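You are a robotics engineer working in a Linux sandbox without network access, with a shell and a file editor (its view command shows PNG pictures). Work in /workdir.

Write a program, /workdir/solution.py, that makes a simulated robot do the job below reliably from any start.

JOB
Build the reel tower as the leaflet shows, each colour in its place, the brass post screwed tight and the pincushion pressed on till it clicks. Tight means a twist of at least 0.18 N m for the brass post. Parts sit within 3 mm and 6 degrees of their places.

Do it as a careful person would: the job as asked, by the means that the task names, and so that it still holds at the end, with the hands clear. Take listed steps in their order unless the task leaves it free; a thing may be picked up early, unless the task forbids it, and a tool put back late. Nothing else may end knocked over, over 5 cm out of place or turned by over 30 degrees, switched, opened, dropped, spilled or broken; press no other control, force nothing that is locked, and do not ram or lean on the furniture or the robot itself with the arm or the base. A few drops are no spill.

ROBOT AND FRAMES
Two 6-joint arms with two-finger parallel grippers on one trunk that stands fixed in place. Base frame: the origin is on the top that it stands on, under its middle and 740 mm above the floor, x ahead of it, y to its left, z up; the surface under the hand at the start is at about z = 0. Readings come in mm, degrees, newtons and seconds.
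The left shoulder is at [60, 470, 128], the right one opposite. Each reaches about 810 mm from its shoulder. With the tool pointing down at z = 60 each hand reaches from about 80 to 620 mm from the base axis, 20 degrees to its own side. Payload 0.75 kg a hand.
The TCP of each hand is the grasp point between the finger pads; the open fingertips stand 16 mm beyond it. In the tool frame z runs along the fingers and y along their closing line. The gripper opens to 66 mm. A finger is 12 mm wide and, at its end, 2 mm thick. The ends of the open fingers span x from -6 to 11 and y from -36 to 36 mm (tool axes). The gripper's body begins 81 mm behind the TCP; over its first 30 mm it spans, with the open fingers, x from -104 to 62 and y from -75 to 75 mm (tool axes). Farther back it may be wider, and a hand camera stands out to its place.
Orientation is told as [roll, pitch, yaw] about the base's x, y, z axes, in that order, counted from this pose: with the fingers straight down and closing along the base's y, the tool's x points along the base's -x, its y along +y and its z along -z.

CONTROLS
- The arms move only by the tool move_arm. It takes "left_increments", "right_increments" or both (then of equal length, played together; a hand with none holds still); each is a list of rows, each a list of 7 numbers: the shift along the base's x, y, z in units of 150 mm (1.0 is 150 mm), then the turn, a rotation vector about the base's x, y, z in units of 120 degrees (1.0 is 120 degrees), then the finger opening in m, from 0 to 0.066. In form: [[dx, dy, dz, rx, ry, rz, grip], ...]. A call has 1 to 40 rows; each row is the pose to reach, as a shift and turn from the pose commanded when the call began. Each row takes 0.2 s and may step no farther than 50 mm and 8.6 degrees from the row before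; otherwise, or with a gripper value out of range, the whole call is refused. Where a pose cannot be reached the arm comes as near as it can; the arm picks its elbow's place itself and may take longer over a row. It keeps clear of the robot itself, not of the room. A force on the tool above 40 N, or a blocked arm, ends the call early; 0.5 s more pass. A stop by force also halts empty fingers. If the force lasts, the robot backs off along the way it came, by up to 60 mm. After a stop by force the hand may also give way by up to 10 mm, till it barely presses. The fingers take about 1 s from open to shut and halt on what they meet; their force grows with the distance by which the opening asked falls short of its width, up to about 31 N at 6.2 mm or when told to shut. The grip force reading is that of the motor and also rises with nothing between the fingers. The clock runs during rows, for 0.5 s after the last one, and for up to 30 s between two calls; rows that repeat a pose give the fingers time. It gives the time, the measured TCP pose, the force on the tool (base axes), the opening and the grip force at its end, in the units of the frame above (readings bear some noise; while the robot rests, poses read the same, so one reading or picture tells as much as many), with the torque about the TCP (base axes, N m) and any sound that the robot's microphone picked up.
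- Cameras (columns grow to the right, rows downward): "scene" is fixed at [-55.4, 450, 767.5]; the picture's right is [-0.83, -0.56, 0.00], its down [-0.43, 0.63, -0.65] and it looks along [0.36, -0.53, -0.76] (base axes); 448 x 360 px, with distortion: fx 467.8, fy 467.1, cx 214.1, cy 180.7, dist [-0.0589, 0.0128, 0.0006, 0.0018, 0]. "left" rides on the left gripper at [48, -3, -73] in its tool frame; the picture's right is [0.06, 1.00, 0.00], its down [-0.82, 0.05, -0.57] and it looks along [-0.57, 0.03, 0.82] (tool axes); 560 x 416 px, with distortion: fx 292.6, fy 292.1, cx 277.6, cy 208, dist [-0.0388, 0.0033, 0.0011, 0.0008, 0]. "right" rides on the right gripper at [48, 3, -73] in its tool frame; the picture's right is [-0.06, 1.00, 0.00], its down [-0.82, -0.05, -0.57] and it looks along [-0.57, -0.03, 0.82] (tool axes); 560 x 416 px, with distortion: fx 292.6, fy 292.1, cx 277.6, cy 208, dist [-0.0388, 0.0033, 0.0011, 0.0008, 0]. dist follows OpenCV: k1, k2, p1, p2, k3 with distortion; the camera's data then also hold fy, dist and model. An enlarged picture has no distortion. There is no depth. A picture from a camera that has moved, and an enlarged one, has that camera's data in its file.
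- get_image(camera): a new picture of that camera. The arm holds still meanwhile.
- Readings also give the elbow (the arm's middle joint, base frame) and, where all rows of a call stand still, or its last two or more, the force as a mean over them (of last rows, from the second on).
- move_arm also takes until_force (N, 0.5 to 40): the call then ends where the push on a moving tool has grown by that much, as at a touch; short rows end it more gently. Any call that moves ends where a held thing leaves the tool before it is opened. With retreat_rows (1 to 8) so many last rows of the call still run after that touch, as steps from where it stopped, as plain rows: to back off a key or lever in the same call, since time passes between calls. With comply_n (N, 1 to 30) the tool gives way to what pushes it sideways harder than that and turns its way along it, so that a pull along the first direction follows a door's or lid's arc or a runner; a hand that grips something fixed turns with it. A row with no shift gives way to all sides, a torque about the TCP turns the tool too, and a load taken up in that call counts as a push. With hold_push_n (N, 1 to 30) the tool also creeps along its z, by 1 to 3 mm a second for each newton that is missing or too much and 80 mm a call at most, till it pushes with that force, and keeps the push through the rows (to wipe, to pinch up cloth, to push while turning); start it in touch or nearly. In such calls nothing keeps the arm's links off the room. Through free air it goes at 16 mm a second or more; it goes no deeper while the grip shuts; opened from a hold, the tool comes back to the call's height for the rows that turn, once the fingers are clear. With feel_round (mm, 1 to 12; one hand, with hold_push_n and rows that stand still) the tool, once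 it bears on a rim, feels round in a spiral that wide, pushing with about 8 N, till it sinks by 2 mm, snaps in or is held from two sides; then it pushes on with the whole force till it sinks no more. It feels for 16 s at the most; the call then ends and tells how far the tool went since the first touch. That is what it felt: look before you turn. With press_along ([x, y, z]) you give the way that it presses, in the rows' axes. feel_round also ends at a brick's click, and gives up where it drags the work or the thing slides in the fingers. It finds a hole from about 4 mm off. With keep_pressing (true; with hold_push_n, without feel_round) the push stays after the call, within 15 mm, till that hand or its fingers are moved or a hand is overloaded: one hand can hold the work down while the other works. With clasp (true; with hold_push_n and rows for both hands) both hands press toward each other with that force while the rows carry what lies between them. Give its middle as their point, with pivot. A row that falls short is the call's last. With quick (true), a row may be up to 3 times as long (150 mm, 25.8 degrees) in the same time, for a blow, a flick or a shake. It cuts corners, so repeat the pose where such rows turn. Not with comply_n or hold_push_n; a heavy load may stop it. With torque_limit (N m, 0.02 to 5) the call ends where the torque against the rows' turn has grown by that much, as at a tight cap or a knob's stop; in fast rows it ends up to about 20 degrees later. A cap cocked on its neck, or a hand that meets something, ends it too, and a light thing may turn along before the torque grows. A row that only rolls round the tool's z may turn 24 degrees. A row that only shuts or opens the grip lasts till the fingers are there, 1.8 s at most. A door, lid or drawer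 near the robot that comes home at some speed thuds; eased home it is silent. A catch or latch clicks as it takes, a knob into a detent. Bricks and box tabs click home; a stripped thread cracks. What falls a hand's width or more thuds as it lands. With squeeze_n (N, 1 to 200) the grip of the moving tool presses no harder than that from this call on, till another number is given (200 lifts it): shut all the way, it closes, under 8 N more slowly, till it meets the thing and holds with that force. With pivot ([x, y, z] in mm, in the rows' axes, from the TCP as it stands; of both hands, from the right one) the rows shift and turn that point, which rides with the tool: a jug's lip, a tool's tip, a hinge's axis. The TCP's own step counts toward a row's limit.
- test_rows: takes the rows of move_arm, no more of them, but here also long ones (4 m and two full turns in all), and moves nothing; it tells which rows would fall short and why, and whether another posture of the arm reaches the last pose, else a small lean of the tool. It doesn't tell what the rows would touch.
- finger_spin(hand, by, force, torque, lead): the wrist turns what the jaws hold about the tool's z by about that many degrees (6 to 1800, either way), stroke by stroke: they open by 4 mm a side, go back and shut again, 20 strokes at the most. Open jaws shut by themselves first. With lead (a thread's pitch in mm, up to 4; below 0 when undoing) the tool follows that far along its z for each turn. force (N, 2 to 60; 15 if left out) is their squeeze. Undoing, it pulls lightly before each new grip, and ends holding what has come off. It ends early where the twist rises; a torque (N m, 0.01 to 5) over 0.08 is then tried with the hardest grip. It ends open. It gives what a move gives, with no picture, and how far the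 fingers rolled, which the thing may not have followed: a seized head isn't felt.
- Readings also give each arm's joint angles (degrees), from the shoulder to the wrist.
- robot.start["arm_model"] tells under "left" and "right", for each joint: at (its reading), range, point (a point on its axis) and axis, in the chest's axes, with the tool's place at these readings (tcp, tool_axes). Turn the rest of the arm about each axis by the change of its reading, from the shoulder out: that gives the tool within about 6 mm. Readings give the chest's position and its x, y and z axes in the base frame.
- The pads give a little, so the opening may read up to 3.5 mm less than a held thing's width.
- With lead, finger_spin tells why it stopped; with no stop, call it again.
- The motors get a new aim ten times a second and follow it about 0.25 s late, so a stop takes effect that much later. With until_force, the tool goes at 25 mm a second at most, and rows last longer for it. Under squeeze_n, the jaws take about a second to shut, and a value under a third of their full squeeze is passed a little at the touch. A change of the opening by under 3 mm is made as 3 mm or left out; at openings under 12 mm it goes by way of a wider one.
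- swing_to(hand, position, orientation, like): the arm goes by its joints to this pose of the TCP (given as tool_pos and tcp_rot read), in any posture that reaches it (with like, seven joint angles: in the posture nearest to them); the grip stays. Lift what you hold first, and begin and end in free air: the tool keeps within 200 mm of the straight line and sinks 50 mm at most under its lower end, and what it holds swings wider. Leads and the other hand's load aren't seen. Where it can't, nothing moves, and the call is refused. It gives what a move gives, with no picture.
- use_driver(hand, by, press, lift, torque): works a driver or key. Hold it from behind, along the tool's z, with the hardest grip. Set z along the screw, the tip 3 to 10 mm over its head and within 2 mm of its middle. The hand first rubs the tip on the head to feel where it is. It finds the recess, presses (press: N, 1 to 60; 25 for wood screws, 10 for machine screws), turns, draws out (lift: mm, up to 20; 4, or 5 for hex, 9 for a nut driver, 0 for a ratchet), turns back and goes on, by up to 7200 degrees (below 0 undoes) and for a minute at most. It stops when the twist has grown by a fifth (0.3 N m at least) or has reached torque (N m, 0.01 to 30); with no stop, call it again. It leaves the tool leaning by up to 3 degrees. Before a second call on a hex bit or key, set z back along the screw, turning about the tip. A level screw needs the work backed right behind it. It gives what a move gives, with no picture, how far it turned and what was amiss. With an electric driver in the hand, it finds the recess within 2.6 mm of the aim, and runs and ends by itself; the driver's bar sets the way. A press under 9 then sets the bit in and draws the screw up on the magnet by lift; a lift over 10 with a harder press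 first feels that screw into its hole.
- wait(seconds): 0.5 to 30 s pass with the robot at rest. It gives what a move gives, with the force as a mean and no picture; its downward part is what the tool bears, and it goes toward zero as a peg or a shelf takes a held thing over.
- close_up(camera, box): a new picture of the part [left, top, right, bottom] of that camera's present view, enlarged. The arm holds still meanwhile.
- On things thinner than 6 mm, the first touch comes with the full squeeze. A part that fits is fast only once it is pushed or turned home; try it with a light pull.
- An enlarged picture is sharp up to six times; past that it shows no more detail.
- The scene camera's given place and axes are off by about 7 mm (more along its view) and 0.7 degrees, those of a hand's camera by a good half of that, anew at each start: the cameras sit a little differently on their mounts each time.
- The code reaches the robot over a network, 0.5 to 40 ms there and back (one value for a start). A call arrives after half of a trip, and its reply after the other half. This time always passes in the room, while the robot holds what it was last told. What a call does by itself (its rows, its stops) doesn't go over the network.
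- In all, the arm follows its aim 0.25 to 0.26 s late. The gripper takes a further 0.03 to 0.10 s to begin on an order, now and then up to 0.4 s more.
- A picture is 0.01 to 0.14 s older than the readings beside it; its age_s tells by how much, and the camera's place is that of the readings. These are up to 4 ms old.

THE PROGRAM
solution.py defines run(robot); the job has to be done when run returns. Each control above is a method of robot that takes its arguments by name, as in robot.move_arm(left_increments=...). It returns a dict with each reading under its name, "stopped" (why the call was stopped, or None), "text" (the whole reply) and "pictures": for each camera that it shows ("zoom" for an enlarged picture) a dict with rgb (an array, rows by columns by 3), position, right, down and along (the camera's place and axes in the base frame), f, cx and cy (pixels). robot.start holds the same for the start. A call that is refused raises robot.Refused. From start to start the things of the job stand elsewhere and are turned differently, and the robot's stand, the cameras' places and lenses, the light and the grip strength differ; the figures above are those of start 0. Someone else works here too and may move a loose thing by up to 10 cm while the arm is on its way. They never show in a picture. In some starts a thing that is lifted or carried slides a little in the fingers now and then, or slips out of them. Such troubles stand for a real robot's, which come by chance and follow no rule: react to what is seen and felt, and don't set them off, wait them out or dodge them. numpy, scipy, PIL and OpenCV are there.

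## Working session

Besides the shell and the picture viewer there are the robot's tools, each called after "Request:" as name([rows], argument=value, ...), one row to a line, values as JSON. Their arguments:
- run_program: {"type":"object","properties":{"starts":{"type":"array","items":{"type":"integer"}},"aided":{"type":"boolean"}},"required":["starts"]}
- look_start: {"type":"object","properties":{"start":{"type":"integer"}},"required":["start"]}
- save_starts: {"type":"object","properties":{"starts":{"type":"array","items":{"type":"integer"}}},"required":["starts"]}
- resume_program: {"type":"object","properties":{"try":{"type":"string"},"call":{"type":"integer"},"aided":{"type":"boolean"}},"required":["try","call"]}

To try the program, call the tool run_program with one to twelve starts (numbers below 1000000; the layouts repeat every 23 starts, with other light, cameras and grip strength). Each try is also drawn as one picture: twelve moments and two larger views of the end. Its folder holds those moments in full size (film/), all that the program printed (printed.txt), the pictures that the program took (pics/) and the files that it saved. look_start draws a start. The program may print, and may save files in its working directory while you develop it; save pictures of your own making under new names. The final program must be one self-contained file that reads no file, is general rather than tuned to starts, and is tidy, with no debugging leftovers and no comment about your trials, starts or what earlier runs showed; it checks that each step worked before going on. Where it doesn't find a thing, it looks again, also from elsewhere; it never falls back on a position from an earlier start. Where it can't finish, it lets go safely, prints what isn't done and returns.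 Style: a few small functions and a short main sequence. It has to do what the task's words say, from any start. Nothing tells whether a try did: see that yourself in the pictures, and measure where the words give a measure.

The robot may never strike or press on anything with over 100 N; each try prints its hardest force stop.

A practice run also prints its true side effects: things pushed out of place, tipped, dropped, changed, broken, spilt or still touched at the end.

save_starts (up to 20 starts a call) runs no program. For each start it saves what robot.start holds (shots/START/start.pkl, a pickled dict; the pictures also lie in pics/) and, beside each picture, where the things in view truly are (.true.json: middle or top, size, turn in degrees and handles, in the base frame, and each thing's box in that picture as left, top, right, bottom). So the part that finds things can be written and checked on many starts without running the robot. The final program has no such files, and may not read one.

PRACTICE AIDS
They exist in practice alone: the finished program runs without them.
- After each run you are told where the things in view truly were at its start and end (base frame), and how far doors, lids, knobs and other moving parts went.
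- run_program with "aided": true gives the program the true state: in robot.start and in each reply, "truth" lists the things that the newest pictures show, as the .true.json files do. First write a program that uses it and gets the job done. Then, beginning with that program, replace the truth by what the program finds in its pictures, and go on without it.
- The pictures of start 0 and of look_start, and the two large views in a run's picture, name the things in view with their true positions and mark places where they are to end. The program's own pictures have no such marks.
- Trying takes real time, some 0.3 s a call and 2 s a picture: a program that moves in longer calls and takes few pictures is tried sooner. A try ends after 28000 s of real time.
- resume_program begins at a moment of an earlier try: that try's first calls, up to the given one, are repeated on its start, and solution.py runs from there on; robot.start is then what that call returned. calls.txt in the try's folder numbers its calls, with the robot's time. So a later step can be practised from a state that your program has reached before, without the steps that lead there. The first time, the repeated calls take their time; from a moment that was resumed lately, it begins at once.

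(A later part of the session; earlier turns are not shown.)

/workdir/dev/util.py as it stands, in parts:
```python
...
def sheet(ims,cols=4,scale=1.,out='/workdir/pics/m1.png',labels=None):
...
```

```bash
cd /workdir && for s in 1 9 16; do echo "##### $s"; sed -n '/^drop/,$p' runs/038_start$s/dev.txt | grep -v "gripped\|home" | cut -c1-150 | sed 's/pincushion/pc/g; s/  */ /g' | head -42; done
```

```text
##### 1
drop from [ 327. -185. 155.] [0.31 0.33 0.89]
== pc try 4 # 133 t 227.8 cpu 47
 found pc 0.75 [ 274. -243. 24.] [-0. 0.01 -1. ]
 found red reel 0.58 [488. -43. 29.] [ 0.01 -0.02 1. ]
 v26,v27 inspect pc 0.66 [ 0.9 0.7 0.1 -0.2 0. 0. ]
 plan pc 58.8 right 144 [ 54. 25. 100. -12. 88. -18.] [ 79. 20. 121. -60. 66. 137.] at [ 275. -242. 24.] [-0. 0. -1.]
 v28 pc 0.94 [-0.2 -0.4 0.1 0.4 -0.1 -0. ]
 v29 pc 0.99 [ 1. -1.1 0.4 -0.4 -0.8 0.5]
 v30 pc 0.92 [ 0.1 -0. -0.1 -0.1 -0. -0.5]
== pc try 5 # 237 t 427.3 cpu 211
 v31,v32 inspect pc 0.46 [-2.7 -1.1 -0.9 -1.7 -4.7 0.2]
 plan pc 28.6 right -24 [ 29. 38. 94. 41. 95. -146.] [41. 41. 71. -0. 91. -1.] at [ 295. -188. 29.] [ 0.94 -0.34 0.09]
 v33 pc 0.62 [ 1.9 -0.4 0.1 0. 0. -0.2]
 v34 pc 0.67 [-0.1 -0. 4.8 5.9 17.1 1.5]
 v35 pc 0.65 [ 0.1 -0.4 -0.1 -1. 0.2 0.2]
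 v36 pc 0.72 [-0.3 -0.1 0.6 0.5 -0.3 0.1]
== pc try 6 # 267 t 478.3 cpu 225
 v37,v38 inspect pc 0.75 [ 6.2 -0.1 1. -0.9 -2.1 123.9]
 plan pc 18.8 right 0 [40. 23. 97. -0. 56. -6.] [41. 24. 96. -0. 58. -1.] at [ 394. -187. 26.] [-0.03 -0.02 1. ]
 v39 pc 0.88 [-0.2 -0.3 0.2 -1.1 0.7 -0.1]
 v40 pc 0.83 [ 0.7 -0.7 0.3 0.5 -0.4 0.4]
 v41 pc 0.83 [-0. -0. 0.1 0. 0.1 0. ]
== pc try 7 # 289 t 505.3 cpu 231
 v42,v43 inspect pc 0.71 [-0.4 0.7 0.9 1.2 -1.4 4. ]
 plan pc 20.2 right 0 [41. 23. 98. -0. 56. 25.] [41. 24. 96. -0. 58. -1.] at [ 387. -186. 26.] [-0.02 -0.02 1. ]
 v44 pc 0.90 [ 0.1 -0.4 0.2 -0.9 0.8 -0. ]
 v45 pc 0.87 [ 0. 0.3 -0.4 0.1 -0.1 -0.1]
 v46 pc 0.82 [-0.1 -0.1 0.9 -0.2 -0.4 -0. ]
== pc try 8 # 310 t 528.7 cpu 236
 v47,v48 inspect pc 0.72 [ -0.3 1.9 0.8 1.4 -1.1 -25.6]
 plan pc 20.6 right 0 [ 41. 23. 98. -0. 56. -35.] [41. 24. 96. -0. 58. -1.] at [ 388. -185. 26.] [-0.02 -0.02 1. ]
 v49 pc 0.86 [-0.2 -0.3 0.6 -0.6 0.7 -0. ]
 v50 pc 0.89 [ 0.1 -0.1 0.1 0.4 -0.2 0.1]
 v51 pc 0.86 [-0. -0. -0.1 -0.1 0. 0. ]
== pc try 9 # 331 t 553.1 cpu 243
END cpu 243
##### 9
drop from [ 223. -190. 145.] [-0.16 -0.27 0.95]
== pc try 4 # 193 t 322.8 cpu 70
 found pc 0.84 [ 257. -126. 25.] [-0. -0.01 -1. ]
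 found red reel 0.5 [ 492. -217. 30.] [-0.02 0.01 1. ]
 v27,v28 inspect pc 0.68 [ 0.7 0.3 -1.3 0.2 -1. 0. ]
 plan pc 56.2 right 156 [61. 32. 82. -3. 91. -4.] [ 98. 23. 128. -67. 78. 147.] at [ 258. -126. 23.] [ 0.01 -0. -1. ]
 v29 pc 1.00 [-0.7 -0.1 0.7 0.4 0.6 0. ]
 v30 pc 0.97 [-0.8 -0. -0.3 -0.3 -0.2 -0.2]
 v31 pc 0.86 [ 0.2 -0.1 -0.1 0. 0.2 0.2]
== pc try 5 # 300 t 590.3 cpu 252
 v32,v33 inspect pc 0.44 [-2.2 -1. -0.2 -0.9 -5.2 0.1]
 plan pc 30.9 right -24 [ 38. 32. 105. 37. 95. -154.] [ 61. 22. 103. -2. 80. -4.] at [ 219. -190. 30.] [ 0.98 -0.17 0.09]
 v34 pc 0.60 [ 1.9 -0.1 -1.8 -0. -0.1 -0.3]
 v35 pc 0.61 [-4.4 0.1 7.6 6.2 36.3 1.2]
TROUBLE the right arm was stopped: stopped in row 6 (right hand): the force on the tool passed its limit at 40 N (the readings are from after the stop
== pc try 6 # 324 t 644.5 cpu 270
 v36,v37 inspect pc 0.19 [ 3.3 2. -3. 0.3 0.5 1. ]
 v38,v39 inspect pc 0.15 [ 4.6 1.3 -6.9 0.5 0.4 1.2]
 found pc 0.53 [ 346. -216. 27.] [-0.01 0.01 1. ]
 v40,v41 inspect pc 0.70 [ 0.4 0.8 -1.8 1.2 -0.7 0. ]
 plan pc 19.6 right 0 [ 43. 15. 110. -3. 54. 7.] [ 43. 15. 110. -3. 56. -5.] at [ 346. -216. 25.] [-0.03 -0.02 1. ]
 v42 pc 0.88 [-0.3 0.4 -0.5 -0.9 0.8 -0. ]
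 v43 pc 0.82 [-1.1 1.1 1. 0.6 -0.7 -0.3]
 v44 pc 0.83 [ 0. -0. -0.2 -0.3 -0. 0. ]
== pc try 7 # 358 t 684.3 cpu 275
 v45,v46 inspect pc 0.64 [ 0. -0. -0. 1. -1.2 -11.6]
 plan pc 20.8 right 0 [ 43. 14. 112. -3. 54. -22.] [ 43. 15. 110. -3. 56. -5.] at [ 341. -219. 25.] [-0.02 -0.02 1. ]
 v47 pc 0.87 [-0.6 0.2 -0. -0.5 0.9 0. ]
 v48 pc 0.86 [-0.5 -0.1 0.8 0.7 -0.5 -0.1]
 v49 pc 0.82 [-0. -0. -0.1 -0.1 0.1 0. ]
== pc try 8 # 379 t 706.8 cpu 279
 v50,v51 inspect pc 0.66 [ 1.4 -0.3 0.5 0.8 -1.6 18.1]
 plan pc 21.3 right 0 [ 42. 14. 112. -3. 54. 37.] [ 43. 15. 110. -3. 56. -5.] at [ 342. -219. 25.] [-0.03 -0.02 1. ]
 v52 pc 0.88 [ 0.3 0.3 -0.9 -1.1 0.9 -0. ]
 v53 pc 0.83 [ 0.9 0.1 0.8 -0.4 -0.6 -0. ]
 v54 pc 0.78 [ 0. -0. -0. -0.1 -0.1 0. ]
== pc try 9 # 400 t 730.4 cpu 283
END cpu 283
##### 16
drop from [ 428. -378. 178.] [0.45 0.12 0.88]
== pc try 4 # 125 t 218.0 cpu 51
 found pc 0.49 [ 357. -373. 26.] [-0. 0.1 -0.99]
 v25,v26 inspect pc 0.41 [-2.8 -0.6 4.6 5.5 -4.1 -0.3]
 plan pc 56.2 right 124 [ 48. 10. 131. -55. 66. -30.] [ 27. 18. 112. -42. 59. 114.] at [ 356. -372. 31.] [ 0.07 0.2 -0.98]
 v27 pc 0.45 [ 0.2 1.1 -4.7 -1.2 1. 0.5]
TROUBLE the pc is not where it was
== pc try 5 # 190 t 358.3 cpu 177
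 found pc 0.71 [ 357. -371. 26.] [-0.15 0.27 -0.95]
 v28,v29 inspect pc 0.82 [ 0.2 0.1 0.2 2.2 0.8 -0.2]
 plan pc 55.9 right 134 [ 35. 4. 127. -32. 56. -64.] [ 23. 20. 114. -52. 63. 125.] at [ 357. -371. 26.] [-0.16 0.31 -0.94]
 v30 pc 0.92 [-0.7 -0.5 0.7 0.1 0.2 0.2]
 v31 pc 0.76 [ -3.5 3.7 -12.4 -25.1 -12.7 -0.5]
TROUBLE the pc is no longer seen in the fingers
== pc try 6 # 248 t 519.9 cpu 312
 found pc 0.45 [ 357. -373. 26.] [ 0.13 0.04 -0.99]
 v32,v33 inspect pc 0.40 [ 0.1 0.5 -1.8 0.9 -4.9 -0.1]
 plan pc 55.7 right 124 [ 0. 28. 102. 27. 92. 17.] [ 27. 18. 112. -42. 59. 114.] at [ 359. -372. 25.] [ 0.21 0.05 -0.98]
 v34 pc 0.44 [ 1.2 -1.2 2. 0.7 0.1 0.6]
TROUBLE the pc is not where it was
== pc try 7 # 297 t 642.6 cpu 420
 found pc 0.35 [ 357. -373. 24.] [-0. 0.11 -0.99]
 v35,v36 inspect pc 0.35 [-3. 0.7 3.7 0.9 -5.3 -0.5]
 v37,v38 inspect pc 0.32 [-0.3 0.1 -0.1 0.9 -1.8 -0.1]
 plan pc 58.7 right 134 [ -9. 19. 118. 43. 79. 24.] [ 23. 20. 114. -52. 63. 125.] at [ 356. -371. 28.] [ 0.12 0.14 -0.98]
 v39 pc 0.59 [ 3.6 -1.5 -1.5 0.3 1.2 0.9]
 v40 pc 0.97 [-0.8 0.6 0.7 3.1 2.4 1. ]
 v41 pc 0.86 [ 0.9 -2.2 -0.8 2. 0.6 0.3]
== pc try 8 # 366 t 758.5 cpu 502
 v42,v43 inspect pc 0.52 [-1.2 4.5 0.4 -4.4 -1.5 0.4]
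 plan pc 32.8 right 44 [-15. 32. 91. 32. 86. 43.] [ -11. 34. 92. 29. 91. -145.] at [ 458. -464. 31.] [ 0.35 -0.93 0.08]
 v44 pc 0.87 [ 1.4 -1.1 -0.6 -1.6 -0.6 -0.7]
 v45 pc 0.81 [-0.4 -0.5 0.3 -1.1 -0.3 0.5]
 v46 pc 0.73 [-0.2 1.1 -0.4 1.3 -0.9 -0.3]
TROUBLE the pc cannot be lined up with its seat
== pc try 9 # 395 t 812.4 cpu 519
END cpu 519
```

```bash
cd /workdir && python3 - <<'EOF'
import sys,glob;sys.path.insert(0,'dev')
from util import *
sheet([f'runs/038_start1/v{n:03d}.jpg' for n in (30,32,33,34)]+[f'runs/038_start9/v{n:03d}.jpg' for n in (33,34,35,36)]+[f'runs/038_start16/v{n:03d}.jpg' for n in (26,27,31,46)],4,.62)
EOF
for s in 2 12; do echo "##### $s"; sed -n '/^drop/,$p' runs/038_start$s/dev.txt | grep -v "gripped\|home" | cut -c1-150 | sed 's/pincushion/pc/g; s/  */ /g' | head -24; done; sed -n '312,324p' runs/038_start9/calls.txt | tr '\n' ';'; tail -3 runs/038_start7/dev.txt | cut -c1-100; grep -B6 Traceback runs/038_start7/dev.txt | cut -c1-120
```

```text
##### 2
drop from [ 309. -320. 130.] [0.33 0.21 0.92]
== pc try 4 # 130 t 233.9 cpu 52
 found pc 0.66 [ 296. -320. 26.] [0.01 0. 1. ]
 v25,v26 inspect pc 0.69 [-0. 0.6 0.5 0.6 -1.2 0. ]
 plan pc 26.9 right 34 [ 52. 12. 124. -28. 69. 143.] [56. 57. 42. -6. 48. 12.] at [ 296. -319. 26.] [-0.01 -0.01 1. ]
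 v27 pc 0.91 [-0.3 0.6 -0.5 -3.2 0. -0.1]
 v28 pc 0.80 [ 0.3 0.3 0.1 3.3 -0.1 0.2]
 v29 pc 0.81 [ 0.6 0.4 0.6 3. -3.8 -0.1]
TROUBLE the pc cannot be lined up with its seat
== pc try 5 # 161 t 280.2 cpu 60
 v30,v31 inspect pc 0.00 [ 13.8 1. -2.3 -13.6 -35.5 -102.8]
 found pc 0.67 [ 302. -329. 27.] [ 0.01 -0. 1. ]
 v32,v33 inspect pc 0.63 [ 0.3 0.6 -0.3 0.3 -1.5 -0. ]
 plan pc 26.7 right 34 [ 10. 11. 125. 30. 69. -143.] [56. 57. 42. -6. 48. 12.] at [ 302. -329. 26.] [-0.01 -0.01 1. ]
 v34 pc 0.87 [-0. 0.2 -0.6 1.9 2.8 0.2]
 v35 pc 0.88 [-0.3 0.8 0.3 0.9 1. 0.1]
 v36 pc 0.79 [-0.2 -0.1 -0. 0. 0.7 0.1]
TROUBLE the pc cannot be lined up with its seat
== pc try 6 # 197 t 331.2 cpu 70
 v37,v38 inspect pc 0.00 [ 15.2 0.6 -2.1 36.5 -4. 100.4]
 found pc 0.65 [ 303. -329. 26.] [0. 0. 1.]
 v39,v40 inspect pc 0.71 [ 0.1 0.4 -0.8 0.3 -0.6 -0. ]
 plan pc 28.0 right 34 [ 54. 3. 136. -43. 55. 129.] [56. 57. 42. -6. 48. 12.] at [ 302. -329. 26.] [-0.01 -0. 1. ]
 v41 pc 0.87 [-0.1 0.8 0.3 -2.3 -1.5 -0.1]
##### 12
drop from [ 273. -473. 158.] [ 0.29 -0.01 0.96]
== pc try 4 # 133 t 234.2 cpu 52
 found pc 0.34 [ 238. -396. 27.] [-0.48 -0.88 -0.07]
 v27,v28 inspect pc 0.11 [ 1.5 1.1 0.4 1.6 -1. 0.9]
 found pc 0.24 [ 239. -394. 26.] [ 0.04 0.03 -1. ]
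 v29,v30 inspect pc 0.21 [ 2.3 3. -1.5 -0.6 0.5 -0. ]
 v31,v32 inspect pc 0.09 [ 5.1 0.7 -3. 1.9 0.4 0.1]
 found pc 0.31 [ 240. -395. 30.] [-0.48 -0.88 -0.04]
 v33,v34 inspect pc 0.15 [ 0.6 0.6 -0. -0.9 0.5 0.4]
 v35,v36 inspect pc 0.13 [-0.3 0.2 1.8 2.8 -1.5 0.7]
 found pc 0.28 [ 243. -391. 21.] [ 0.12 0.12 -0.99]
 v37,v38 inspect pc 0.18 [-0.1 1. 3.9 -2.1 0.9 -0.2]
 v39,v40 inspect pc 0.08 [-1.2 0.3 -2.3 3. -0.5 0.2]
 found pc 0.24 [ 241. -392. 25.] [-0.02 0.01 -1. ]
 v41,v42 inspect pc 0.20 [ 0.1 0.7 0.1 -1. 0.5 0. ]
 v43,v44 inspect pc 0.11 [ 3. -1.4 -3.1 2.2 -1.6 -0.2]
 found red reel 0.51 [ 313. -334. 33.] [-0.02 0. 1. ]
 found pc 0.28 [ 242. -392. 27.] [ 0.03 -0.07 -1. ]
 v45,v46 inspect pc 0.28 [ 0.1 -0.3 1.1 -0.4 0.4 -0. ]
 v47,v48 inspect pc 0.26 [ 0.1 -0.1 0.4 -1. -1. 0. ]
 v49,v50 inspect pc 0.06 [ 3.5 -2.2 -3.6 2.8 -2.1 0.1]
 found pc 0.35 [ 239. -390. 29.] [ 0.05 0.11 -0.99]
 v51,v52 inspect pc 0.16 [ 2.6 -0.1 -3.3 -0.4 1. 0.1]
 v53,v54 inspect pc 0.12 [ 6.3 -2.5 -4.3 0.6 0. -0. ]
312 622.7 s move_arm;313 623.7 s wait;314 623.7 s close_up;315 629.8 s move_arm;316 631.7 s move_arm;317 632.4 s move_arm;318 633.1 s swing_to;319 634.3 s move_arm;320 640.4 s move_arm;321 641.8 s move_arm;322 642.5 s move_arm;323 643.4 s move_arm;324 644.5 s move_arm;<run_path>.Trouble: the pincushion is not where it was

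END cpu 47
   found purple reel 0.37 [ 439. -414.   32.] [ 0.01 -0.06  1.  ]
   v26,v27 inspect purple reel 0.66 [ 0.4 -0.4 -0.4 -3.1 -0.9 -0. ]
   found pink reel 0.32 [ 162. -147.   22.] [-0.02 -0.01  1.  ]
   v28,v29 inspect pink reel 0.33 [ 0.2  1.6 -1.5  0.7  0.7  0. ]
   v30,v31 inspect pincushion 0.58 [ 0.3  0.3  1.9 -2.2 -2.7  0. ]
   v32 pincushion 0.00 [ 0.5 -0.5  0.2 -0.  -0.  -0. ]
Traceback (most recent call last):
```

View /workdir/pics/m1.png

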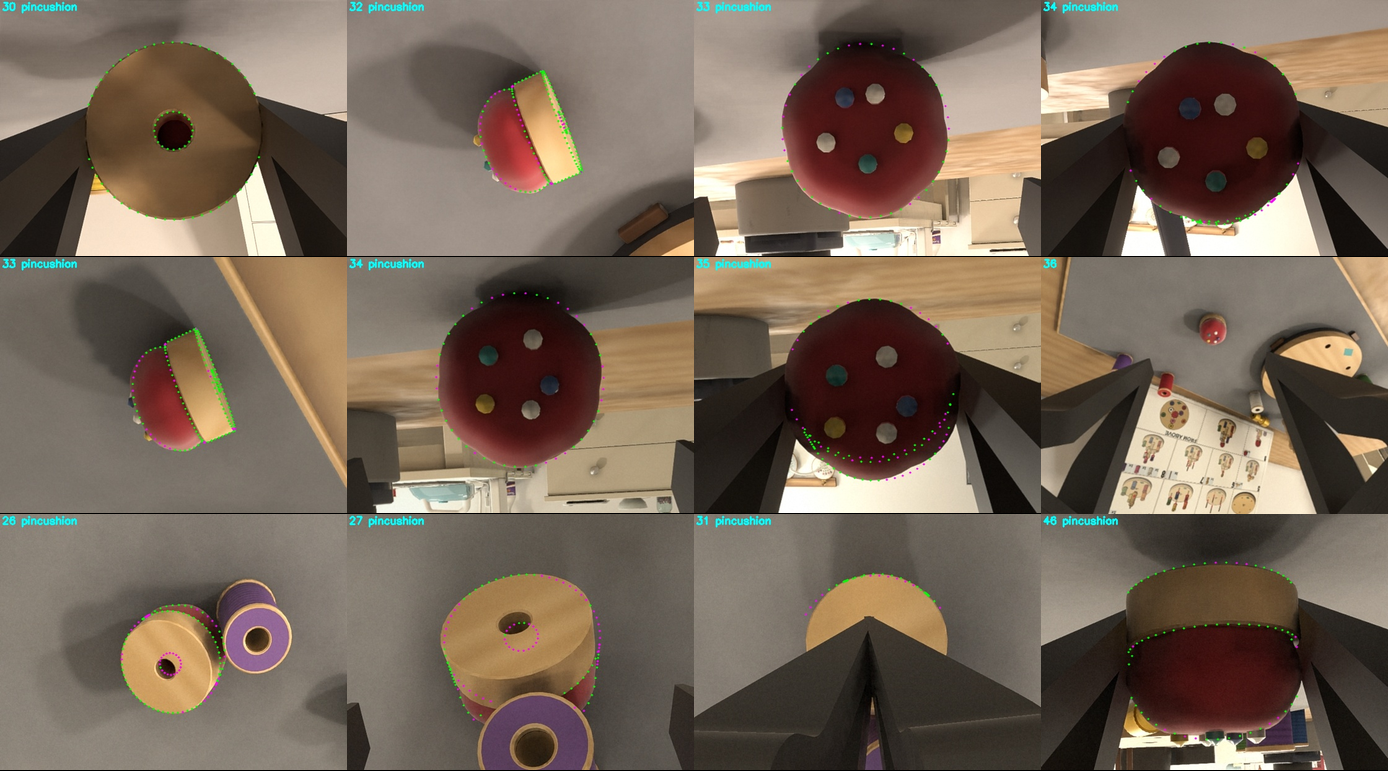

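```bash
cd /workdir && ls && wc -l src/*.py && diff -r bak/src_035 src | head -400
```

```text
__pycache__
bak
build.sh
dev
final.sh
m.py
montage.py
pics
runs
shots
solution.py
src
start0
    96 src/a_geometry.py
   328 src/b_shapes.py
   161 src/c_camera.py
   164 src/c_search.py
   304 src/d_arm.py
   250 src/e_bench.py
   258 src/f_looking.py
   261 src/g_handling.py
   200 src/h_main.py
  2022 total
diff -r bak/src_035/b_shapes.py src/b_shapes.py
132a133
> CUSHION_BASE = 12.5  # the height of the wood under the velvet
184a186,193
> def rims_shape():
>     """The tier's holes for the pegs, which alone tell its top from its underside."""
>     shape = Shape()
>     for hole in TIER_HOLES:
>         shape.circle(4.2, 14, hole[:2])
>     return shape
> 
> 
186c195
<     shape = Shape().turned((20, 0), (20, 14), outlined=False).edges(flat(SOCKET, 14))
---
>     shape = rims_shape().turned((20, 0), (20, 14), outlined=False).edges(flat(SOCKET, 0)).edges(flat(SOCKET, 14))
190c199
<         shape.prism(np.r_[arc, roots][:, :2], 0, 14).circle(4.2, 14, hole[:2])
---
>         shape.prism(np.r_[arc, roots][:, :2], 0, 14)
207c216,217
<     return Shape().turned((20, 0), (20, 12), (19.5, 12.5)).circle(20, 0).circle(19.55, 12.5).dome(19.9, 14.3, 18)
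---
>     shape = Shape().turned((20, 0), (20, 12), (19.5, CUSHION_BASE)).dome(19.9, 14.3, 18)
>     return shape.circle(20, 0).circle(4.3, 0).circle(19.55, CUSHION_BASE)
234c244
<     flat: bool = False        # it does not lie on its side, and things may lie on it
---
>     flat: bool = False        # it does not fall on its side, and things may lie on it
267a278,282
> def from_both_faces(height, grips):
>     """These grips and their images in a level through the part, for turning it over."""
>     return grips + [pose(2 * height * Z, turn(180 * X)) @ grip for grip in grips]
> 
> 
269c284
< MAT_EDGES = mat_shape()
---
> MAT_EDGES, TIER_RIMS = mat_shape(), rims_shape()
277c292
< TIER = Kind(tier_shape(), grips_at((31, 0, 7.5), 180, (4, 0, 11.5)) + grips_at((31, 0, 7.5), 0, (4, 0, 11.5)),
---
> TIER = Kind(tier_shape(), from_both_faces(7, [grip for way in (180, 0) for grip in grips_at((31, 0, 7.5), way, (4, 0, 11.5))]),
280c295
< CUSHION = Kind(cushion_shape(), grips_at(8 * Z, 0, (3, 0, 11)))
---
> CUSHION = Kind(cushion_shape(), from_both_faces(7, grips_at(8 * Z, 0, (3, 0, 11))))
302a318,321
> 
>     @property
>     def upright(self):
>         return bool(self.frame[2, 2] >= .7)
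diff -r bak/src_035/c_search.py src/c_search.py
39a40,45
> def telltale(part, frame, points):
>     """The colour by which a part at this pose is known, and those of these points on it that have it."""
>     base = (moved(inverse(frame), points)[:, 2] < CUSHION_BASE) & (part.kind is CUSHION)
>     return ("wood", points[base]) if part.kind is CUSHION and frame[2, 2] < -.7 else (part.colour, points[~base])
> 
> 
41c47
< def resting_poses(kind, uneven):
---
> def resting_poses(kind, uneven, fallen):
45,47c51,55
<     if not kind.flat:
<         tilts = [90] + [73, 107] * bool(uneven and kind.radius < 40) if kind.lying_grips else [20] * bool(uneven)
<         turns += [turn(angle * Z) @ turn(tilt * Y) for angle in np.arange(0, 180 if kind.reversible else 360, step) for tilt in tilts]
---
>     if kind is CUSHION:
>         tilts, turns = [20] * uneven + [90] * fallen, turns + [turn(180 * X)] * fallen
>     else:
>         tilts = [] if kind.flat else [90] + [73, 107] * bool(uneven and kind.radius < 40)
>     turns += [turn(angle * Z) @ turn(tilt * Y) for angle in np.arange(0, 180 if kind.reversible else 360, step) for tilt in tilts]
136,137c144,145
<         inside = view.project(facing_points(view, shape, frame))
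<         scores = means([self.answers[k] for k in bins], pixels) * (.25 + means(itertools.repeat(self.colours(part.colour)), inside))
---
>         colour, inside = telltale(part, frame, facing_points(view, shape, frame))
>         scores = means([self.answers[k] for k in bins], pixels) * (.25 + means(itertools.repeat(self.colours(colour)), view.project(inside)))
147c155
<                   for rest in resting_poses(part.kind, len(around) > 1)]
---
>                   for rest in resting_poses(part.kind, len(around) > 1, part.last is not None)]
diff -r bak/src_035/f_looking.py src/f_looking.py
112c112,113
<         tints += list(tint_of(view.colours(view.project(np.r_[visible_points(view, part, near, others)[0], [pivot[:3, 3]]])), view.grey))
---
>         colour, points = telltale(part, near, visible_points(view, part, near, others)[0])
>         tints += list(tint_of(view.colours(view.project(np.r_[points, [pivot[:3, 3]]])), view.grey))
114,116c115
<     colour = likeness(np.median(tints, 0), part.colour)
<     note("guess", part, ranked[0][1], frame, len(ranked), support, colour, np.median(tints, 0))  # dev
<     return support ** 2 * colour ** .3, frame
---
>     return support ** 2 * likeness(np.median(tints, 0), colour) ** .3, frame
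148c147
<     if kind is CUSHION:
---
>     if kind is CUSHION and part.upright:
155c154
<     return [spun(end, roll) for end in ends for roll in range(0, 15 if kind.flat else kind.symmetry, 15)]
---
>     return [part.frame] if kind.flat else [spun(end, roll) for end in ends for roll in range(0, kind.symmetry, 15)]
diff -r bak/src_035/g_handling.py src/g_handling.py
96a97,99
>     if part.kind is TIER and plan.grip[2, 2] < 0 and borne_out(TIER_RIMS, part.frame, [view]).mean() < .2:
>         part.frame = part.frame @ TIER.flip
>         raise Trouble(f"the {part.name} shows its underside")
diff -r bak/src_035/h_main.py src/h_main.py
39c39,41
<     for place, skew in itertools.product(moved(bench.foot.frame, spots), (35, -35) if lying else [0]):
---
>     turning_over = not part.upright and not part.kind.lying_grips  # which takes a grip from either side
>     skews, sides = ((110, -110), (70, -70)) if turning_over else ((35, -35), [70])
>     for place, skew in itertools.product(moved(bench.foot.frame, spots), skews if lying else [0]):
43c45
<         taken = np.r_[moved(frame, part.kind.shape.corners[::9]), [place + 70 * rotation[:, 2]]]
---
>         taken = np.r_[moved(frame, part.kind.shape.corners[::9]), place + np.outer(sides, rotation[:, 2])]
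73c75
<     """The next move for a part; one that lies where it cannot well be stood up is first laid somewhere else."""
---
>     """The next move for a part; one that cannot well be set upright from how it lies is first put on its side elsewhere."""
75c77
<     for spare in spare_seats(bench, part, lying=True) if part.lying and best.cost > AWKWARD else []:
---
>     for spare in spare_seats(bench, part, lying=True) if not part.upright and best.cost > AWKWARD else []:
```

```bash
cd /workdir && cat src/g_handling.py
```

```text
# ------------------------------------------------------------------ handling

TIGHT, SLIPPING = .29, .24  # N m as the wrist reads it, with its own friction: aimed at, and enough if the fingers slip
PLAY = 3.  # how far the tier can turn with the column in its socket
SCREWING_GRIP = tilted(43 * Z) @ inverse(pose(4 * Z))  # on the post's axis
FITTING_GRIPS = {POST: [SCREWING_GRIP], COLUMN: COLUMN.grips[:3]}  # from the others, the column's turn is not seen


def tenon_contrast(view, frame):
    """How clearly a picture shows the long edges of the column's upper tenon at this pose."""
    across, along = np.meshgrid(np.linspace(4.75, 6.85, 8), np.linspace(-6.5, 6.5, 27))
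    total = 0
    for angle, height in itertools.product((60, 180, 300), (88.2, 101.3)):
        points = moved(frame, across[..., None] * heading(angle) + along[..., None] * heading(angle + 90) + height * Z)
        seen = ~view.hidden(points[:, 4], [(COLUMN.shape, frame)]) & view.shows(view.project(points[:, 4]))
        steps = np.diff(np.log(view.colours(view.project(points)).clip(0) + 20), axis=1)[seen].clip(-.04, .04)
        total += length(steps.sum(0), axis=-1).max()
    return total


def refit(bench, part, views, pivot, spread, reaches, further=()):
    """Corrects a part's pose from pictures, and returns the share of its lines that they bear out."""
    before = part.frame  # dev
    part.frame, support = fit_widely(part.kind.shape, part.frame, views, pivot, spread, reaches, bench.shapes(part), further)
    if part.kind is COLUMN and part.loose and not part.lying:
        contrasts = [tenon_contrast(views[-1], spun(part.frame, angle)) for angle in range(-60, 60)]
        part.frame = spun(part.frame, gaussian_filter1d(contrasts, 1.5, mode="wrap").argmax() - 60)
        note("   tenon", round(max(contrasts), 1), round(np.median(contrasts), 1))  # dev
    note("refit", part, views, bench.shapes(part), before, support)  # dev
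    return support


def anchor(bench, arm, views, landmark):
    """Takes the arm's error at this posture and the tower's play from how a landmark appears; tells whether it does."""
    known, play = landmark.frame, {FOOT: [.3, .3, .3], RACK: [.3, .3, 1]}.get(landmark.kind, [.8, .8, 2])
    seen = refit(bench, landmark, views, pose(landmark.middle), [4, 4, 3, *play], (10, 3, 1.2)) > .45
    correction, landmark.frame = known @ inverse(landmark.frame), known
    if seen:
        arm.drift = correction @ arm.drift
        for view in views:
            view.move(correction)
    return seen


def load_corners(arm, room=1.25):
    """Points around the load, with room for it to have slid."""
    middle = arm.held.kind.middle
    return moved(arm.load, middle + room * (arm.held.kind.shape.corners - middle))


def peg_clarity(frame, views, others, buried):
    """How clearly pictures show a peg at this pose; its ends, short as their lines are, count beside its sides."""
    scans = [EdgeScan(view, PEG.shape, frame, 1, others) for view in views]
    clarity = np.concatenate([(scan.clarity / .6).clip(0, 1) ** 2 for scan in scans])
    zones = np.digitize(moved(inverse(frame), np.vstack([scan.points for scan in scans]))[:, 2], [2, 60])
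    return (np.bincount(zones, clarity, 3) + 2) / (np.bincount(zones, minlength=3) + 4) @ [0 if buried else .5, 1, 1]


def look_at_load(bench, arm, views, buried=False):
    """Measures how the load sits in the fingers, where it may have slid or swung; its lower end may be buried."""
    part, pads, others = arm.held, arm.tool @ pose(9 * Z), bench.shapes(arm.held)
    spread, reaches = [2, .8, 2, 2.5, 4, 2], (8, 3, 1.2)
    part.frame, *further = starts = [pads @ pose(rotation=turn(swing * Y)) @ inverse(pads) @ arm.load @ pose(slide * Z)
                                     for swing in (0, -10, 10, -20, 20, -35, 35, -50, 50) for slide in (0, -7, 7, -14, 14)]
    if part.kind is PEG:  # its sides look the same wherever it sits
        fits = [fit(PEG.shape, start, views, freedom(start, pads, spread), reaches, others) for start in starts]
        clarity = [peg_clarity(frame, views, others, buried) for frame in fits]
        part.frame, further = fits[np.argmax(clarity)] if max(clarity) > 1.05 * clarity[0] else arm.load, ()
        note("   ends", np.argmax(clarity), round(max(clarity) / clarity[0], 2), round(clarity[0], 2))  # dev
    if refit(bench, part, views, pads, spread, reaches, further) < .4 or not arm.holding:
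        raise Trouble(f"the {part.name} is no longer seen in the fingers")
    arm.in_hand = inverse(arm.tool) @ part.frame


def safe_to_leave(bench, arm, seat):
    """Whether the load is seen to be in its seat; a peg that has given way in the fingers may stand on the rim."""
    view, top = arm.look(load_corners(arm, 1.5)), 2 * seat.part.kind.middle
    sight = unit(moved(arm.load, top) - view.eye)
    look_at_load(bench, arm, [view], buried=True)
    given_way = length(np.cross(sight, moved(arm.load, top) - view.eye))
    note("   given way", round(given_way, 1), seat.started)  # dev
    return seat.started and (seat.part.kind is not PEG or given_way < 1.8)


def grasp(bench, plan):
    """Looks at a part from close by and grips it."""
    arm, part = plan.arm, plan.seat.part
    part.frame, tool, arm.span = plan.start, plan.start @ plan.grip, part.kind.width(plan.grip)
    arm.opening = min(arm.span + bench.gape, WIDE_OPEN)
    bench.travel(arm, shifted(tool, -APPROACH * tool[:3, 2]))
    view = arm.look(part.middle + 1.3 * (part.corners - part.middle))
    if refit(bench, part, [view], pose(part.middle), [4, 4, 2.5, 1.5, 1.5, 3], (8, 3, 1.2)) < .5:
        part.forget()
        raise Trouble(f"the {part.name} is not where it was")
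    if part.kind is TIER and plan.grip[2, 2] < 0 and borne_out(TIER_RIMS, part.frame, [view]).mean() < .2:
        part.frame = part.frame @ TIER.flip
        raise Trouble(f"the {part.name} shows its underside")
    arm.glide(turned_like(part.frame, plan.start, part.kind.step) @ plan.grip, within=1.8)
    arm.grip(0)
    arm.held, arm.in_hand = part, inverse(arm.tool) @ part.frame
    note("say", arm, "gripped")  # dev
    if not arm.holding:
        raise Trouble(f"the fingers missed the {part.name}")


def sighting_pose(bench, arm, tool, mouth):
    """A pose near this one from which the camera sees the mouth past the load."""
    points = bench.obstacles(arm.held)
    view = View(arm.lens, arm.mount(), [(arm.held.kind.shape, arm.in_hand), (fingers(arm.width), np.eye(4))])
    for shift in [0 * X] + [size * way for size in (10, 20, 30, 40) for way in heading(np.arange(0, 360, 45))]:
        near = shifted(tool, shift)
        rim, joints = moved(inverse(near), mouth + ring(4, 0)), arm.joints_for(near)
        seen = view.shows(view.project(rim), 30).all() and view.hidden(rim).mean() < .4
        if seen and joints is not None and bench.clearance(arm, joints, points, arm.width, True)[0] > 8:
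            return near
    return tool


def sight_seat(bench, arm, seat, goal):
    """Brings the load over its seat and measures both; gives the goal as measured."""
    part, base, height = arm.held, seat.base, 13
    for _ in range(4):
        mouth = shifted(goal, (seat.depth + seat.lead) * Z)
        bench.travel(arm, sighting_pose(bench, arm, shifted(mouth, height * Z) @ inverse(arm.in_hand), mouth[:3, 3]))
        part.frame = arm.load
        views = [arm.look(), arm.look(np.r_[load_corners(arm), mouth[:3, 3] + np.r_[ring(12, 0), ring(12, -seat.lead)]])]
        if seat.depth and not anchor(bench, arm, views, seat.landmark or base):
            arm.drift, height = np.eye(4), height + 10
            continue
        look_at_load(bench, arm, views)
        if seat.landmark:
            refit(bench, base, views, base.frame, [.6, .6, .4, .8, .8, 1.5], (3, 1.2))
        wanted, plan = seat.turned_like(part.frame), bench.plan_with_load(arm, seat)
        if plan.cost == np.inf:
            break
        goal = plan.goal
        if abs(difference(wanted, goal)).max() < 1 and angle_between(part.frame[:3, 2], goal[:3, 2]) < 10:
            return goal
    raise Trouble(f"the {part.name} cannot be lined up with its seat")


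def press(arm, goal, push):
    """Pushes the load down to its goal; gives the height that is left."""
    arm.glide(shifted(goal, -Z) @ inverse(arm.in_hand), 7, push=push)
    note("say", arm, f"home {push} left {arm.load[2, 3] - goal[2, 3]:.1f}")  # dev
    return arm.load[2, 3] - goal[2, 3]


def slides_home(arm, seat, goal):
    """Pushes the load lightly down its seat; tells whether it goes as far as it should."""
    lefts = (press(arm, shifted(goal, seat.snug * Z), push) for push in (0, 5, 10))
    return any(left < allowed for left, allowed in zip(lefts, (1.5, 2.5, 3)))


def sinks(arm, mouth):
    """Lowers the load on the mouth of its seat; tells whether it seems to go in."""
    for depth, push in (arm.load[2, 3] - mouth[2] + 6, 0), (2, 7):
        arm.lower_shoulder(depth, push)
        note("say", arm, f"push {push} sunk {mouth[2] - arm.load[2, 3]:.1f} off {(arm.load[:3, 3] - mouth).round(1)}")  # dev
        if mouth[2] - arm.load[2, 3] > 4:
            return True
    return False


def enter(bench, arm, seat, goal):
    """Brings the load into or onto its seat, after some misses a little off all round; gives the goal as found."""
    gap = 4.
    for offset in [0 * Z] * 3 + list(1.3 * heading(np.arange(5) * 144.)):
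        goal = shifted(sight_seat(bench, arm, seat, goal), offset)
        mouth = moved(goal, seat.depth * Z)
        hover = pose(mouth + gap * Z, goal[:3, :3]) @ inverse(arm.in_hand)
        if seat.lead:
            arm.glide(shifted(hover, seat.lead * Z), within=1.8)
        arm.glide(hover, within=3)
        if not seat.depth:
            press(arm, goal, 2)
            return goal
        arm.line_up(mouth, gap, .7)
        if sinks(arm, mouth) and slides_home(arm, seat, goal) and safe_to_leave(bench, arm, seat):
            return goal
        arm.rise(max(mouth[2] - arm.load[2, 3], 0) + seat.lead + 8)
    raise Trouble(f"the {arm.held.name} does not go in")


def tighten(arm):
    """Turns on by small steps with the hardest grip; tells whether the twist has come up."""
    arm.grip(0)
    twists = [0]
    while arm.rolled < JOINT_HIGH[5] - 4 and len(twists) < (12 if twists[-1] < .1 else 32):
        twists.append(arm.roll(1.5, .75)[arm.side + "_wrist_torque"] @ -arm.tool[:3, 2])
        note("   twist", round(twists[-1], 2), arm.joints.round(1), arm.width)  # dev
        if np.mean(twists[-2:]) > TIGHT:
            return True
    return np.mean(twists[-5:]) > SLIPPING


def take_back_play(arm):
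    """Tightening drags the column and the tier to one end of their play; a light grip turns them back to its middle."""
    arm.relax()
    arm.grip(arm.span + 8)
    arm.grip(0, squeeze=12)
    arm.roll(-PLAY, 1.5)
    note("say", arm, f"back {arm.reply[arm.side + '_wrist_torque']}")  # dev


def screw_tight(arm, goal):
    """Runs the post down stroke by stroke, with a grip that slips before it can do harm, and tightens it."""
    for _ in range(12):
        arm.grip(0, squeeze=12)
        note("say", arm, f"stroke at {difference(goal @ SCREWING_GRIP, arm.tool)[:3]}")  # dev
        if not arm.holding:
            break
        stopped = arm.rolled < 140 and arm.roll(145 - arm.rolled, 8, sink=4, torque_limit=.07)["stopped"]
        note("say", arm, f"rolled {arm.rolled:.0f} {arm.reply[arm.side + '_wrist_torque']} {difference(goal @ SCREWING_GRIP, arm.tool)[:3]}")  # dev
        arm.relax()
        if stopped and tighten(arm) and arm.holding:
            return take_back_play(arm)
        arm.relax()
        arm.grip(arm.span + 12)
        arm.roll(-145 - arm.rolled, 23)
        arm.glide(pose(moved(goal, SCREWING_GRIP[:3, 3]), axes(-Z, arm.tool[:3, 1])), within=1.2, push=0)
    raise Trouble(f"the {arm.held.name} does not get tight")


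def let_go(arm):
    """Opens the fingers a little, without a push left in the arm, and lifts the hand."""
    if arm.held:
        arm.relax()
        arm.grip(max(arm.width, arm.span - 1) + 14)
        arm.held = None
    arm.rise(25)


def look_back(bench, arm, part):
    """Draws the empty hand back and measures how a part stands."""
    back, expected = shifted(arm.tool, -25 * arm.tool[:3, 2]), part.frame
    if arm.line_path(arm.tool, back):
        arm.glide(back)
    if refit(bench, part, [arm.look(part.corners)], part.frame, [1, 1, 3, 1.5, 1.5, 3], (6, 2, 1)) < .5:
        part.frame = expected
        raise Trouble(f"the {part.name} is not seen where it was put")


def click_on(bench, arm, part):
    """Presses on a part's top with the fingertips, harder and harder, till the click is heard."""
    points, top = bench.obstacles(part), moved(part.frame, 2 * part.kind.middle)
    tools = [tool for azimuth in range(0, 360, 20) for tool in grips_at(top, azimuth, (4.5, 0, 16), (0, 12, 24))]
    tool = min(tools, key=lambda tool: bench.pose_cost(arm, [tool, shifted(tool, 25 * Z)], points, 8)
               + angle_between(tool[:3, 2], -Z) / 4 + angle_between(tool[:3, 1], arm.tool[:3, 1]) / 10)
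    bench.travel(arm, shifted(tool, 20 * Z))
    arm.grip(8)
    arm.glide(shifted(tool, 5 * Z), within=1.8)
    for push in range(10, 41, 5):
        if "snap" not in arm.heard:
            arm.glide(shifted(tool, -3 * Z), 7, push=push)
            note("say", arm, f"press {push} {(arm.tool - tool)[:3, 3].round(1)}")  # dev
    arm.glide(shifted(tool, 25 * Z), push=0)
    if "snap" not in arm.heard:
        raise Trouble(f"the {part.name} does not click")
```

```bash
cd /workdir && cat src/h_main.py
```

```text
# ------------------------------------------------------------------ building

FOOT_COLOURS, TIER_COLOURS = ("yellow", "orange", "red", "blue", "green"), ("pink", "purple", "white")
EASY, AWKWARD = 30., 48.  # a plan's cost from which it is worth one more grip, and two more, to avoid it
REGRIP = 12.  # the cost of one more grip
MOST_TRIES = 9
MISHAPS = Trouble, ValueError, cv2.error  # the last two, where a picture or a posture cannot be worked out


def pegs_and_reels(bench, base, holes, colours, depth):
    """The leaflet's two steps for the holes of the foot or the tier."""
    pegs, reels = [], []
    for hole, colour in sorted(zip(holes, colours), key=lambda pair: pair[0][1]):
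        peg = bench.add(f"peg for the {colour} reel", PEG, "walnut")
        pegs.append(Seat(peg, base, pose(hole - depth * Z), depth))
        reels.append(Seat(bench.add(f"{colour} reel", REEL, colour), peg, pose(depth * Z), 62 - depth, landmark=base))
    return [pegs, reels]


def leaflet_steps(bench):
    """The seats of each step of the leaflet."""
    column, tier = bench.add("column", COLUMN, "wood"), bench.add("tier", TIER, "wood")
    post, cushion = bench.add("brass post", POST, "brass"), bench.add("pincushion", CUSHION, "velvet")
    upper = pegs_and_reels(bench, tier, TIER_HOLES + 14 * Z, TIER_COLOURS, 11)  # listed first, they get the nearest pegs
    return [*pegs_and_reels(bench, bench.foot, FOOT_HOLES, FOOT_COLOURS, 14),
            [Seat(column, bench.foot, pose(-13 * Z), 13)],
            [Seat(tier, column, pose(88 * Z), 13.5, lead=13.5, landmark=bench.foot)],
            [Seat(post, column, pose(102 * Z), 13, snug=5, landmark=tier)],
            *upper,
            [Seat(cushion, post, pose(52 * Z), 8, snug=2.5)]]


def free_places(bench, arm, part, lying):
    """Poses on the mat in which an arm can leave a part, the roomiest and handiest first."""
    points, ranked, chosen = bench.obstacles(part), [], []
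    spots = box_corners(*(np.arange(low + 40, high - 39, 30) for low, high in MAT.T), [-FOOT_HEIGHT])
    turning_over = not part.upright and not part.kind.lying_grips  # which takes a grip from either side
    skews, sides = ((110, -110), (70, -70)) if turning_over else ((35, -35), [70])
    for place, skew in itertools.product(moved(bench.foot.frame, spots), skews if lying else [0]):
        outward = bearing(place - arm.shoulder)
        rotation = turn((outward + skew) * Z) @ turn(-90 * lying * Y)
        frame = pose(place - (rotation @ part.kind.middle) * [1, 1, 0] - (part.kind.shape.corners @ rotation[2]).min() * Z, rotation)
        taken = np.r_[moved(frame, part.kind.shape.corners[::9]), place + np.outer(sides, rotation[:, 2])]
        room = KDTree(taken[:, :2]).query(points[:, :2], distance_upper_bound=90)[0].clip(0, 90).min()
        joints = arm.joints_for(tilted(place + 70 * Z, outward))
        if room > 15 and joints is not None:
            ranked.append((bench.awkwardness(joints) - room / 7 + max(place[1], 0) / 25, frame))
    for _, frame in sorted(ranked, key=lambda pair: pair[0]):
        chosen += [frame] * all(length(frame - other) > 45 for other in chosen)
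    return chosen


def spare_seats(bench, part, lying=False):
    """Where to put a part for a new grip: on the mat or, to stand a peg, in a free hole of the rack."""
    if part.kind is PEG and not lying:
        seats = [Seat(part, bench.rack, pose(hole), 12.5) for hole in RACK_HOLES if bench.rack.frame is not None]
        return [seat for seat in seats if length(bench.obstacles(part) - moved(seat.frame, 40 * Z), axis=1).min() > 15]
    frames = free_places(bench, bench.right, part, lying)[:7] + free_places(bench, bench.left, part, lying)[:4]
    return [Seat(part, bench.foot, inverse(bench.foot.frame) @ frame) for frame in frames]


def upright_plan(bench, seat):
    """The way straight to the seat or, where that is awkward, to a place where the part stands for a new grip."""
    best = bench.plan(seat, FITTING_GRIPS.get(seat.part.kind))
    for spare in spare_seats(bench, seat.part) if best.cost > EASY else []:
        if best.cost > EASY:
            plan = bench.plan(spare)
            best = cheapest([best, dataclasses.replace(plan, cost=plan.cost + REGRIP)])
    return best


def choose_plan(bench, seat):
    """The next move for a part; one that cannot well be set upright from how it lies is first put on its side elsewhere."""
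    part, best = seat.part, upright_plan(bench, seat)
    for spare in spare_seats(bench, part, lying=True) if not part.upright and best.cost > AWKWARD else []:
        if best.cost > AWKWARD and (plan := bench.plan(spare)).cost < best.cost:
            before, part.frame = part.frame, plan.goal
            plan.cost += upright_plan(bench, seat).cost
            best, part.frame = cheapest([best, plan]), before
    return best


def put_aside(bench, arm, seat, goal):
    seat.part.frame = enter(bench, arm, seat, goal)
    let_go(arm)


def fit_part(bench, seat):
    """Puts a part in its seat and checks it there, or only puts it aside where it needs another grip."""
    part = seat.part
    locate(bench, part)
    started = seat.started
    for bench.gape in GAPES:
        plan = choose_plan(bench, seat)
        note("plan", "started" if started else "", part, plan)  # dev
        if plan.cost < np.inf:
            break
    else:
        part.forget()
        raise Trouble(f"no hand can get at the {part.name}")
    arm = plan.arm
    bench.tried.append(plan.start @ plan.grip)
    grasp(bench, plan)
    goal = seat.turned_like(part.frame)
    if started:
        slides_home(arm, seat, goal)
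    else:
        arm.rise(LIFT)
        if part.kind is CUSHION:  # its outline is hard to make out over the tower
            look_at_load(bench, arm, [arm.look(load_corners(arm))])
        if plan.seat is not seat:
            return put_aside(bench, arm, plan.seat, plan.goal)
        arm.heard = ""
        goal = enter(bench, arm, seat, plan.goal)
    if part.kind is POST:
        screw_tight(arm, goal)
    part.frame = goal
    let_go(arm)
    look_back(bench, arm, part)
    if part.kind is CUSHION and seat.started:
        click_on(bench, arm, part)
    elif not seat.has_part(4.5 if started else 2.5):
        raise Trouble(f"the {part.name} is not home")
    part.frame, part.loose, bench.tried = seat.frame, False, []


def lay_down(bench, arm):
    """Puts the load on a free place: upright if the hand can do that, else on its side, else from straight above."""
    part = arm.held
    for lying in [False, True][:1 + bool(part.kind.lying_grips)]:
        plan = cheapest(bench.plan_with_load(arm, seat, 0) for seat in spare_seats(bench, part, lying))
        if plan.cost < 2 * EASY and arm.holding:
            with contextlib.suppress(*MISHAPS):
                put_aside(bench, arm, plan.seat, plan.goal)
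        if not arm.holding:
            return
    points = np.r_[moved(arm.in_hand, part.kind.shape.corners), hand_shape(round(arm.width)).corners]
    underside = [*moved(arm.in_hand, part.kind.middle)[:2], points[:, 2].max()]
    for spare in spare_seats(bench, dataclasses.replace(part, kind=REEL)):
        tool = tilted(spare.frame[:3, 3], bearing(spare.frame[:3, 3] - arm.shoulder)) @ inverse(pose(underside))
        with contextlib.suppress(Trouble):
            bench.travel(arm, shifted(tool, 40 * Z))
            return arm.glide(tool, push=0)


def recover(bench, seat):
    """Gets the hands empty after a mishap, and notes where to look for what they held."""
    for arm in bench.arms:
        part = arm.held
        if part is None:
            continue
        with contextlib.suppress(*MISHAPS):
            arm.grip(0)
            part.frame = arm.load
            if arm.holding and not (part is seat.part and seat.started):
                arm.rise(25)
                lay_down(bench, arm)
        if arm.held:
            part.frame, holding = arm.load, arm.holding
            if part is seat.part and length(part.frame[:2, 3] - seat.frame[:2, 3]) < 8:
                part.frame = seat.turned_like(part.frame)
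            elif not holding:
                part.forget()
            with contextlib.suppress(Trouble):
                let_go(arm)


def build(bench, steps):
    """Works through the leaflet's steps in their order, trying again after each mishap."""
    for seats in steps:
        while pending := [seat for seat in seats if seat.part.loose]:
            seat = min(pending, key=lambda seat: seat.tries)
            note("step", bench, steps, seat)  # dev
            if seat.tries >= MOST_TRIES:
                raise Trouble(f"the {seat.part.name} cannot be fitted")
            seat.tries += 1
            try:
                fit_part(bench, seat)
            except MISHAPS as trouble:
                print(f"Trying again: {trouble}.")
                note("TROUBLE", trouble)  # dev
                recover(bench, seat)


def run(robot):
    bench = Bench(robot)
    steps = leaflet_steps(bench)
    try:
        calibrate(bench)
        survey(bench)
        build(bench, steps)
    except MISHAPS as trouble:
        print(f"Stopping: {trouble}.")
    for arm in bench.arms * 2:
        with contextlib.suppress(Trouble):
            bench.park(arm)
    undone = [seat.part.name for seats in steps for seat in seats if seat.part.loose]
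    print("Not fitted: " + ", ".join(undone) + "." if undone else "The tower is built.")
```

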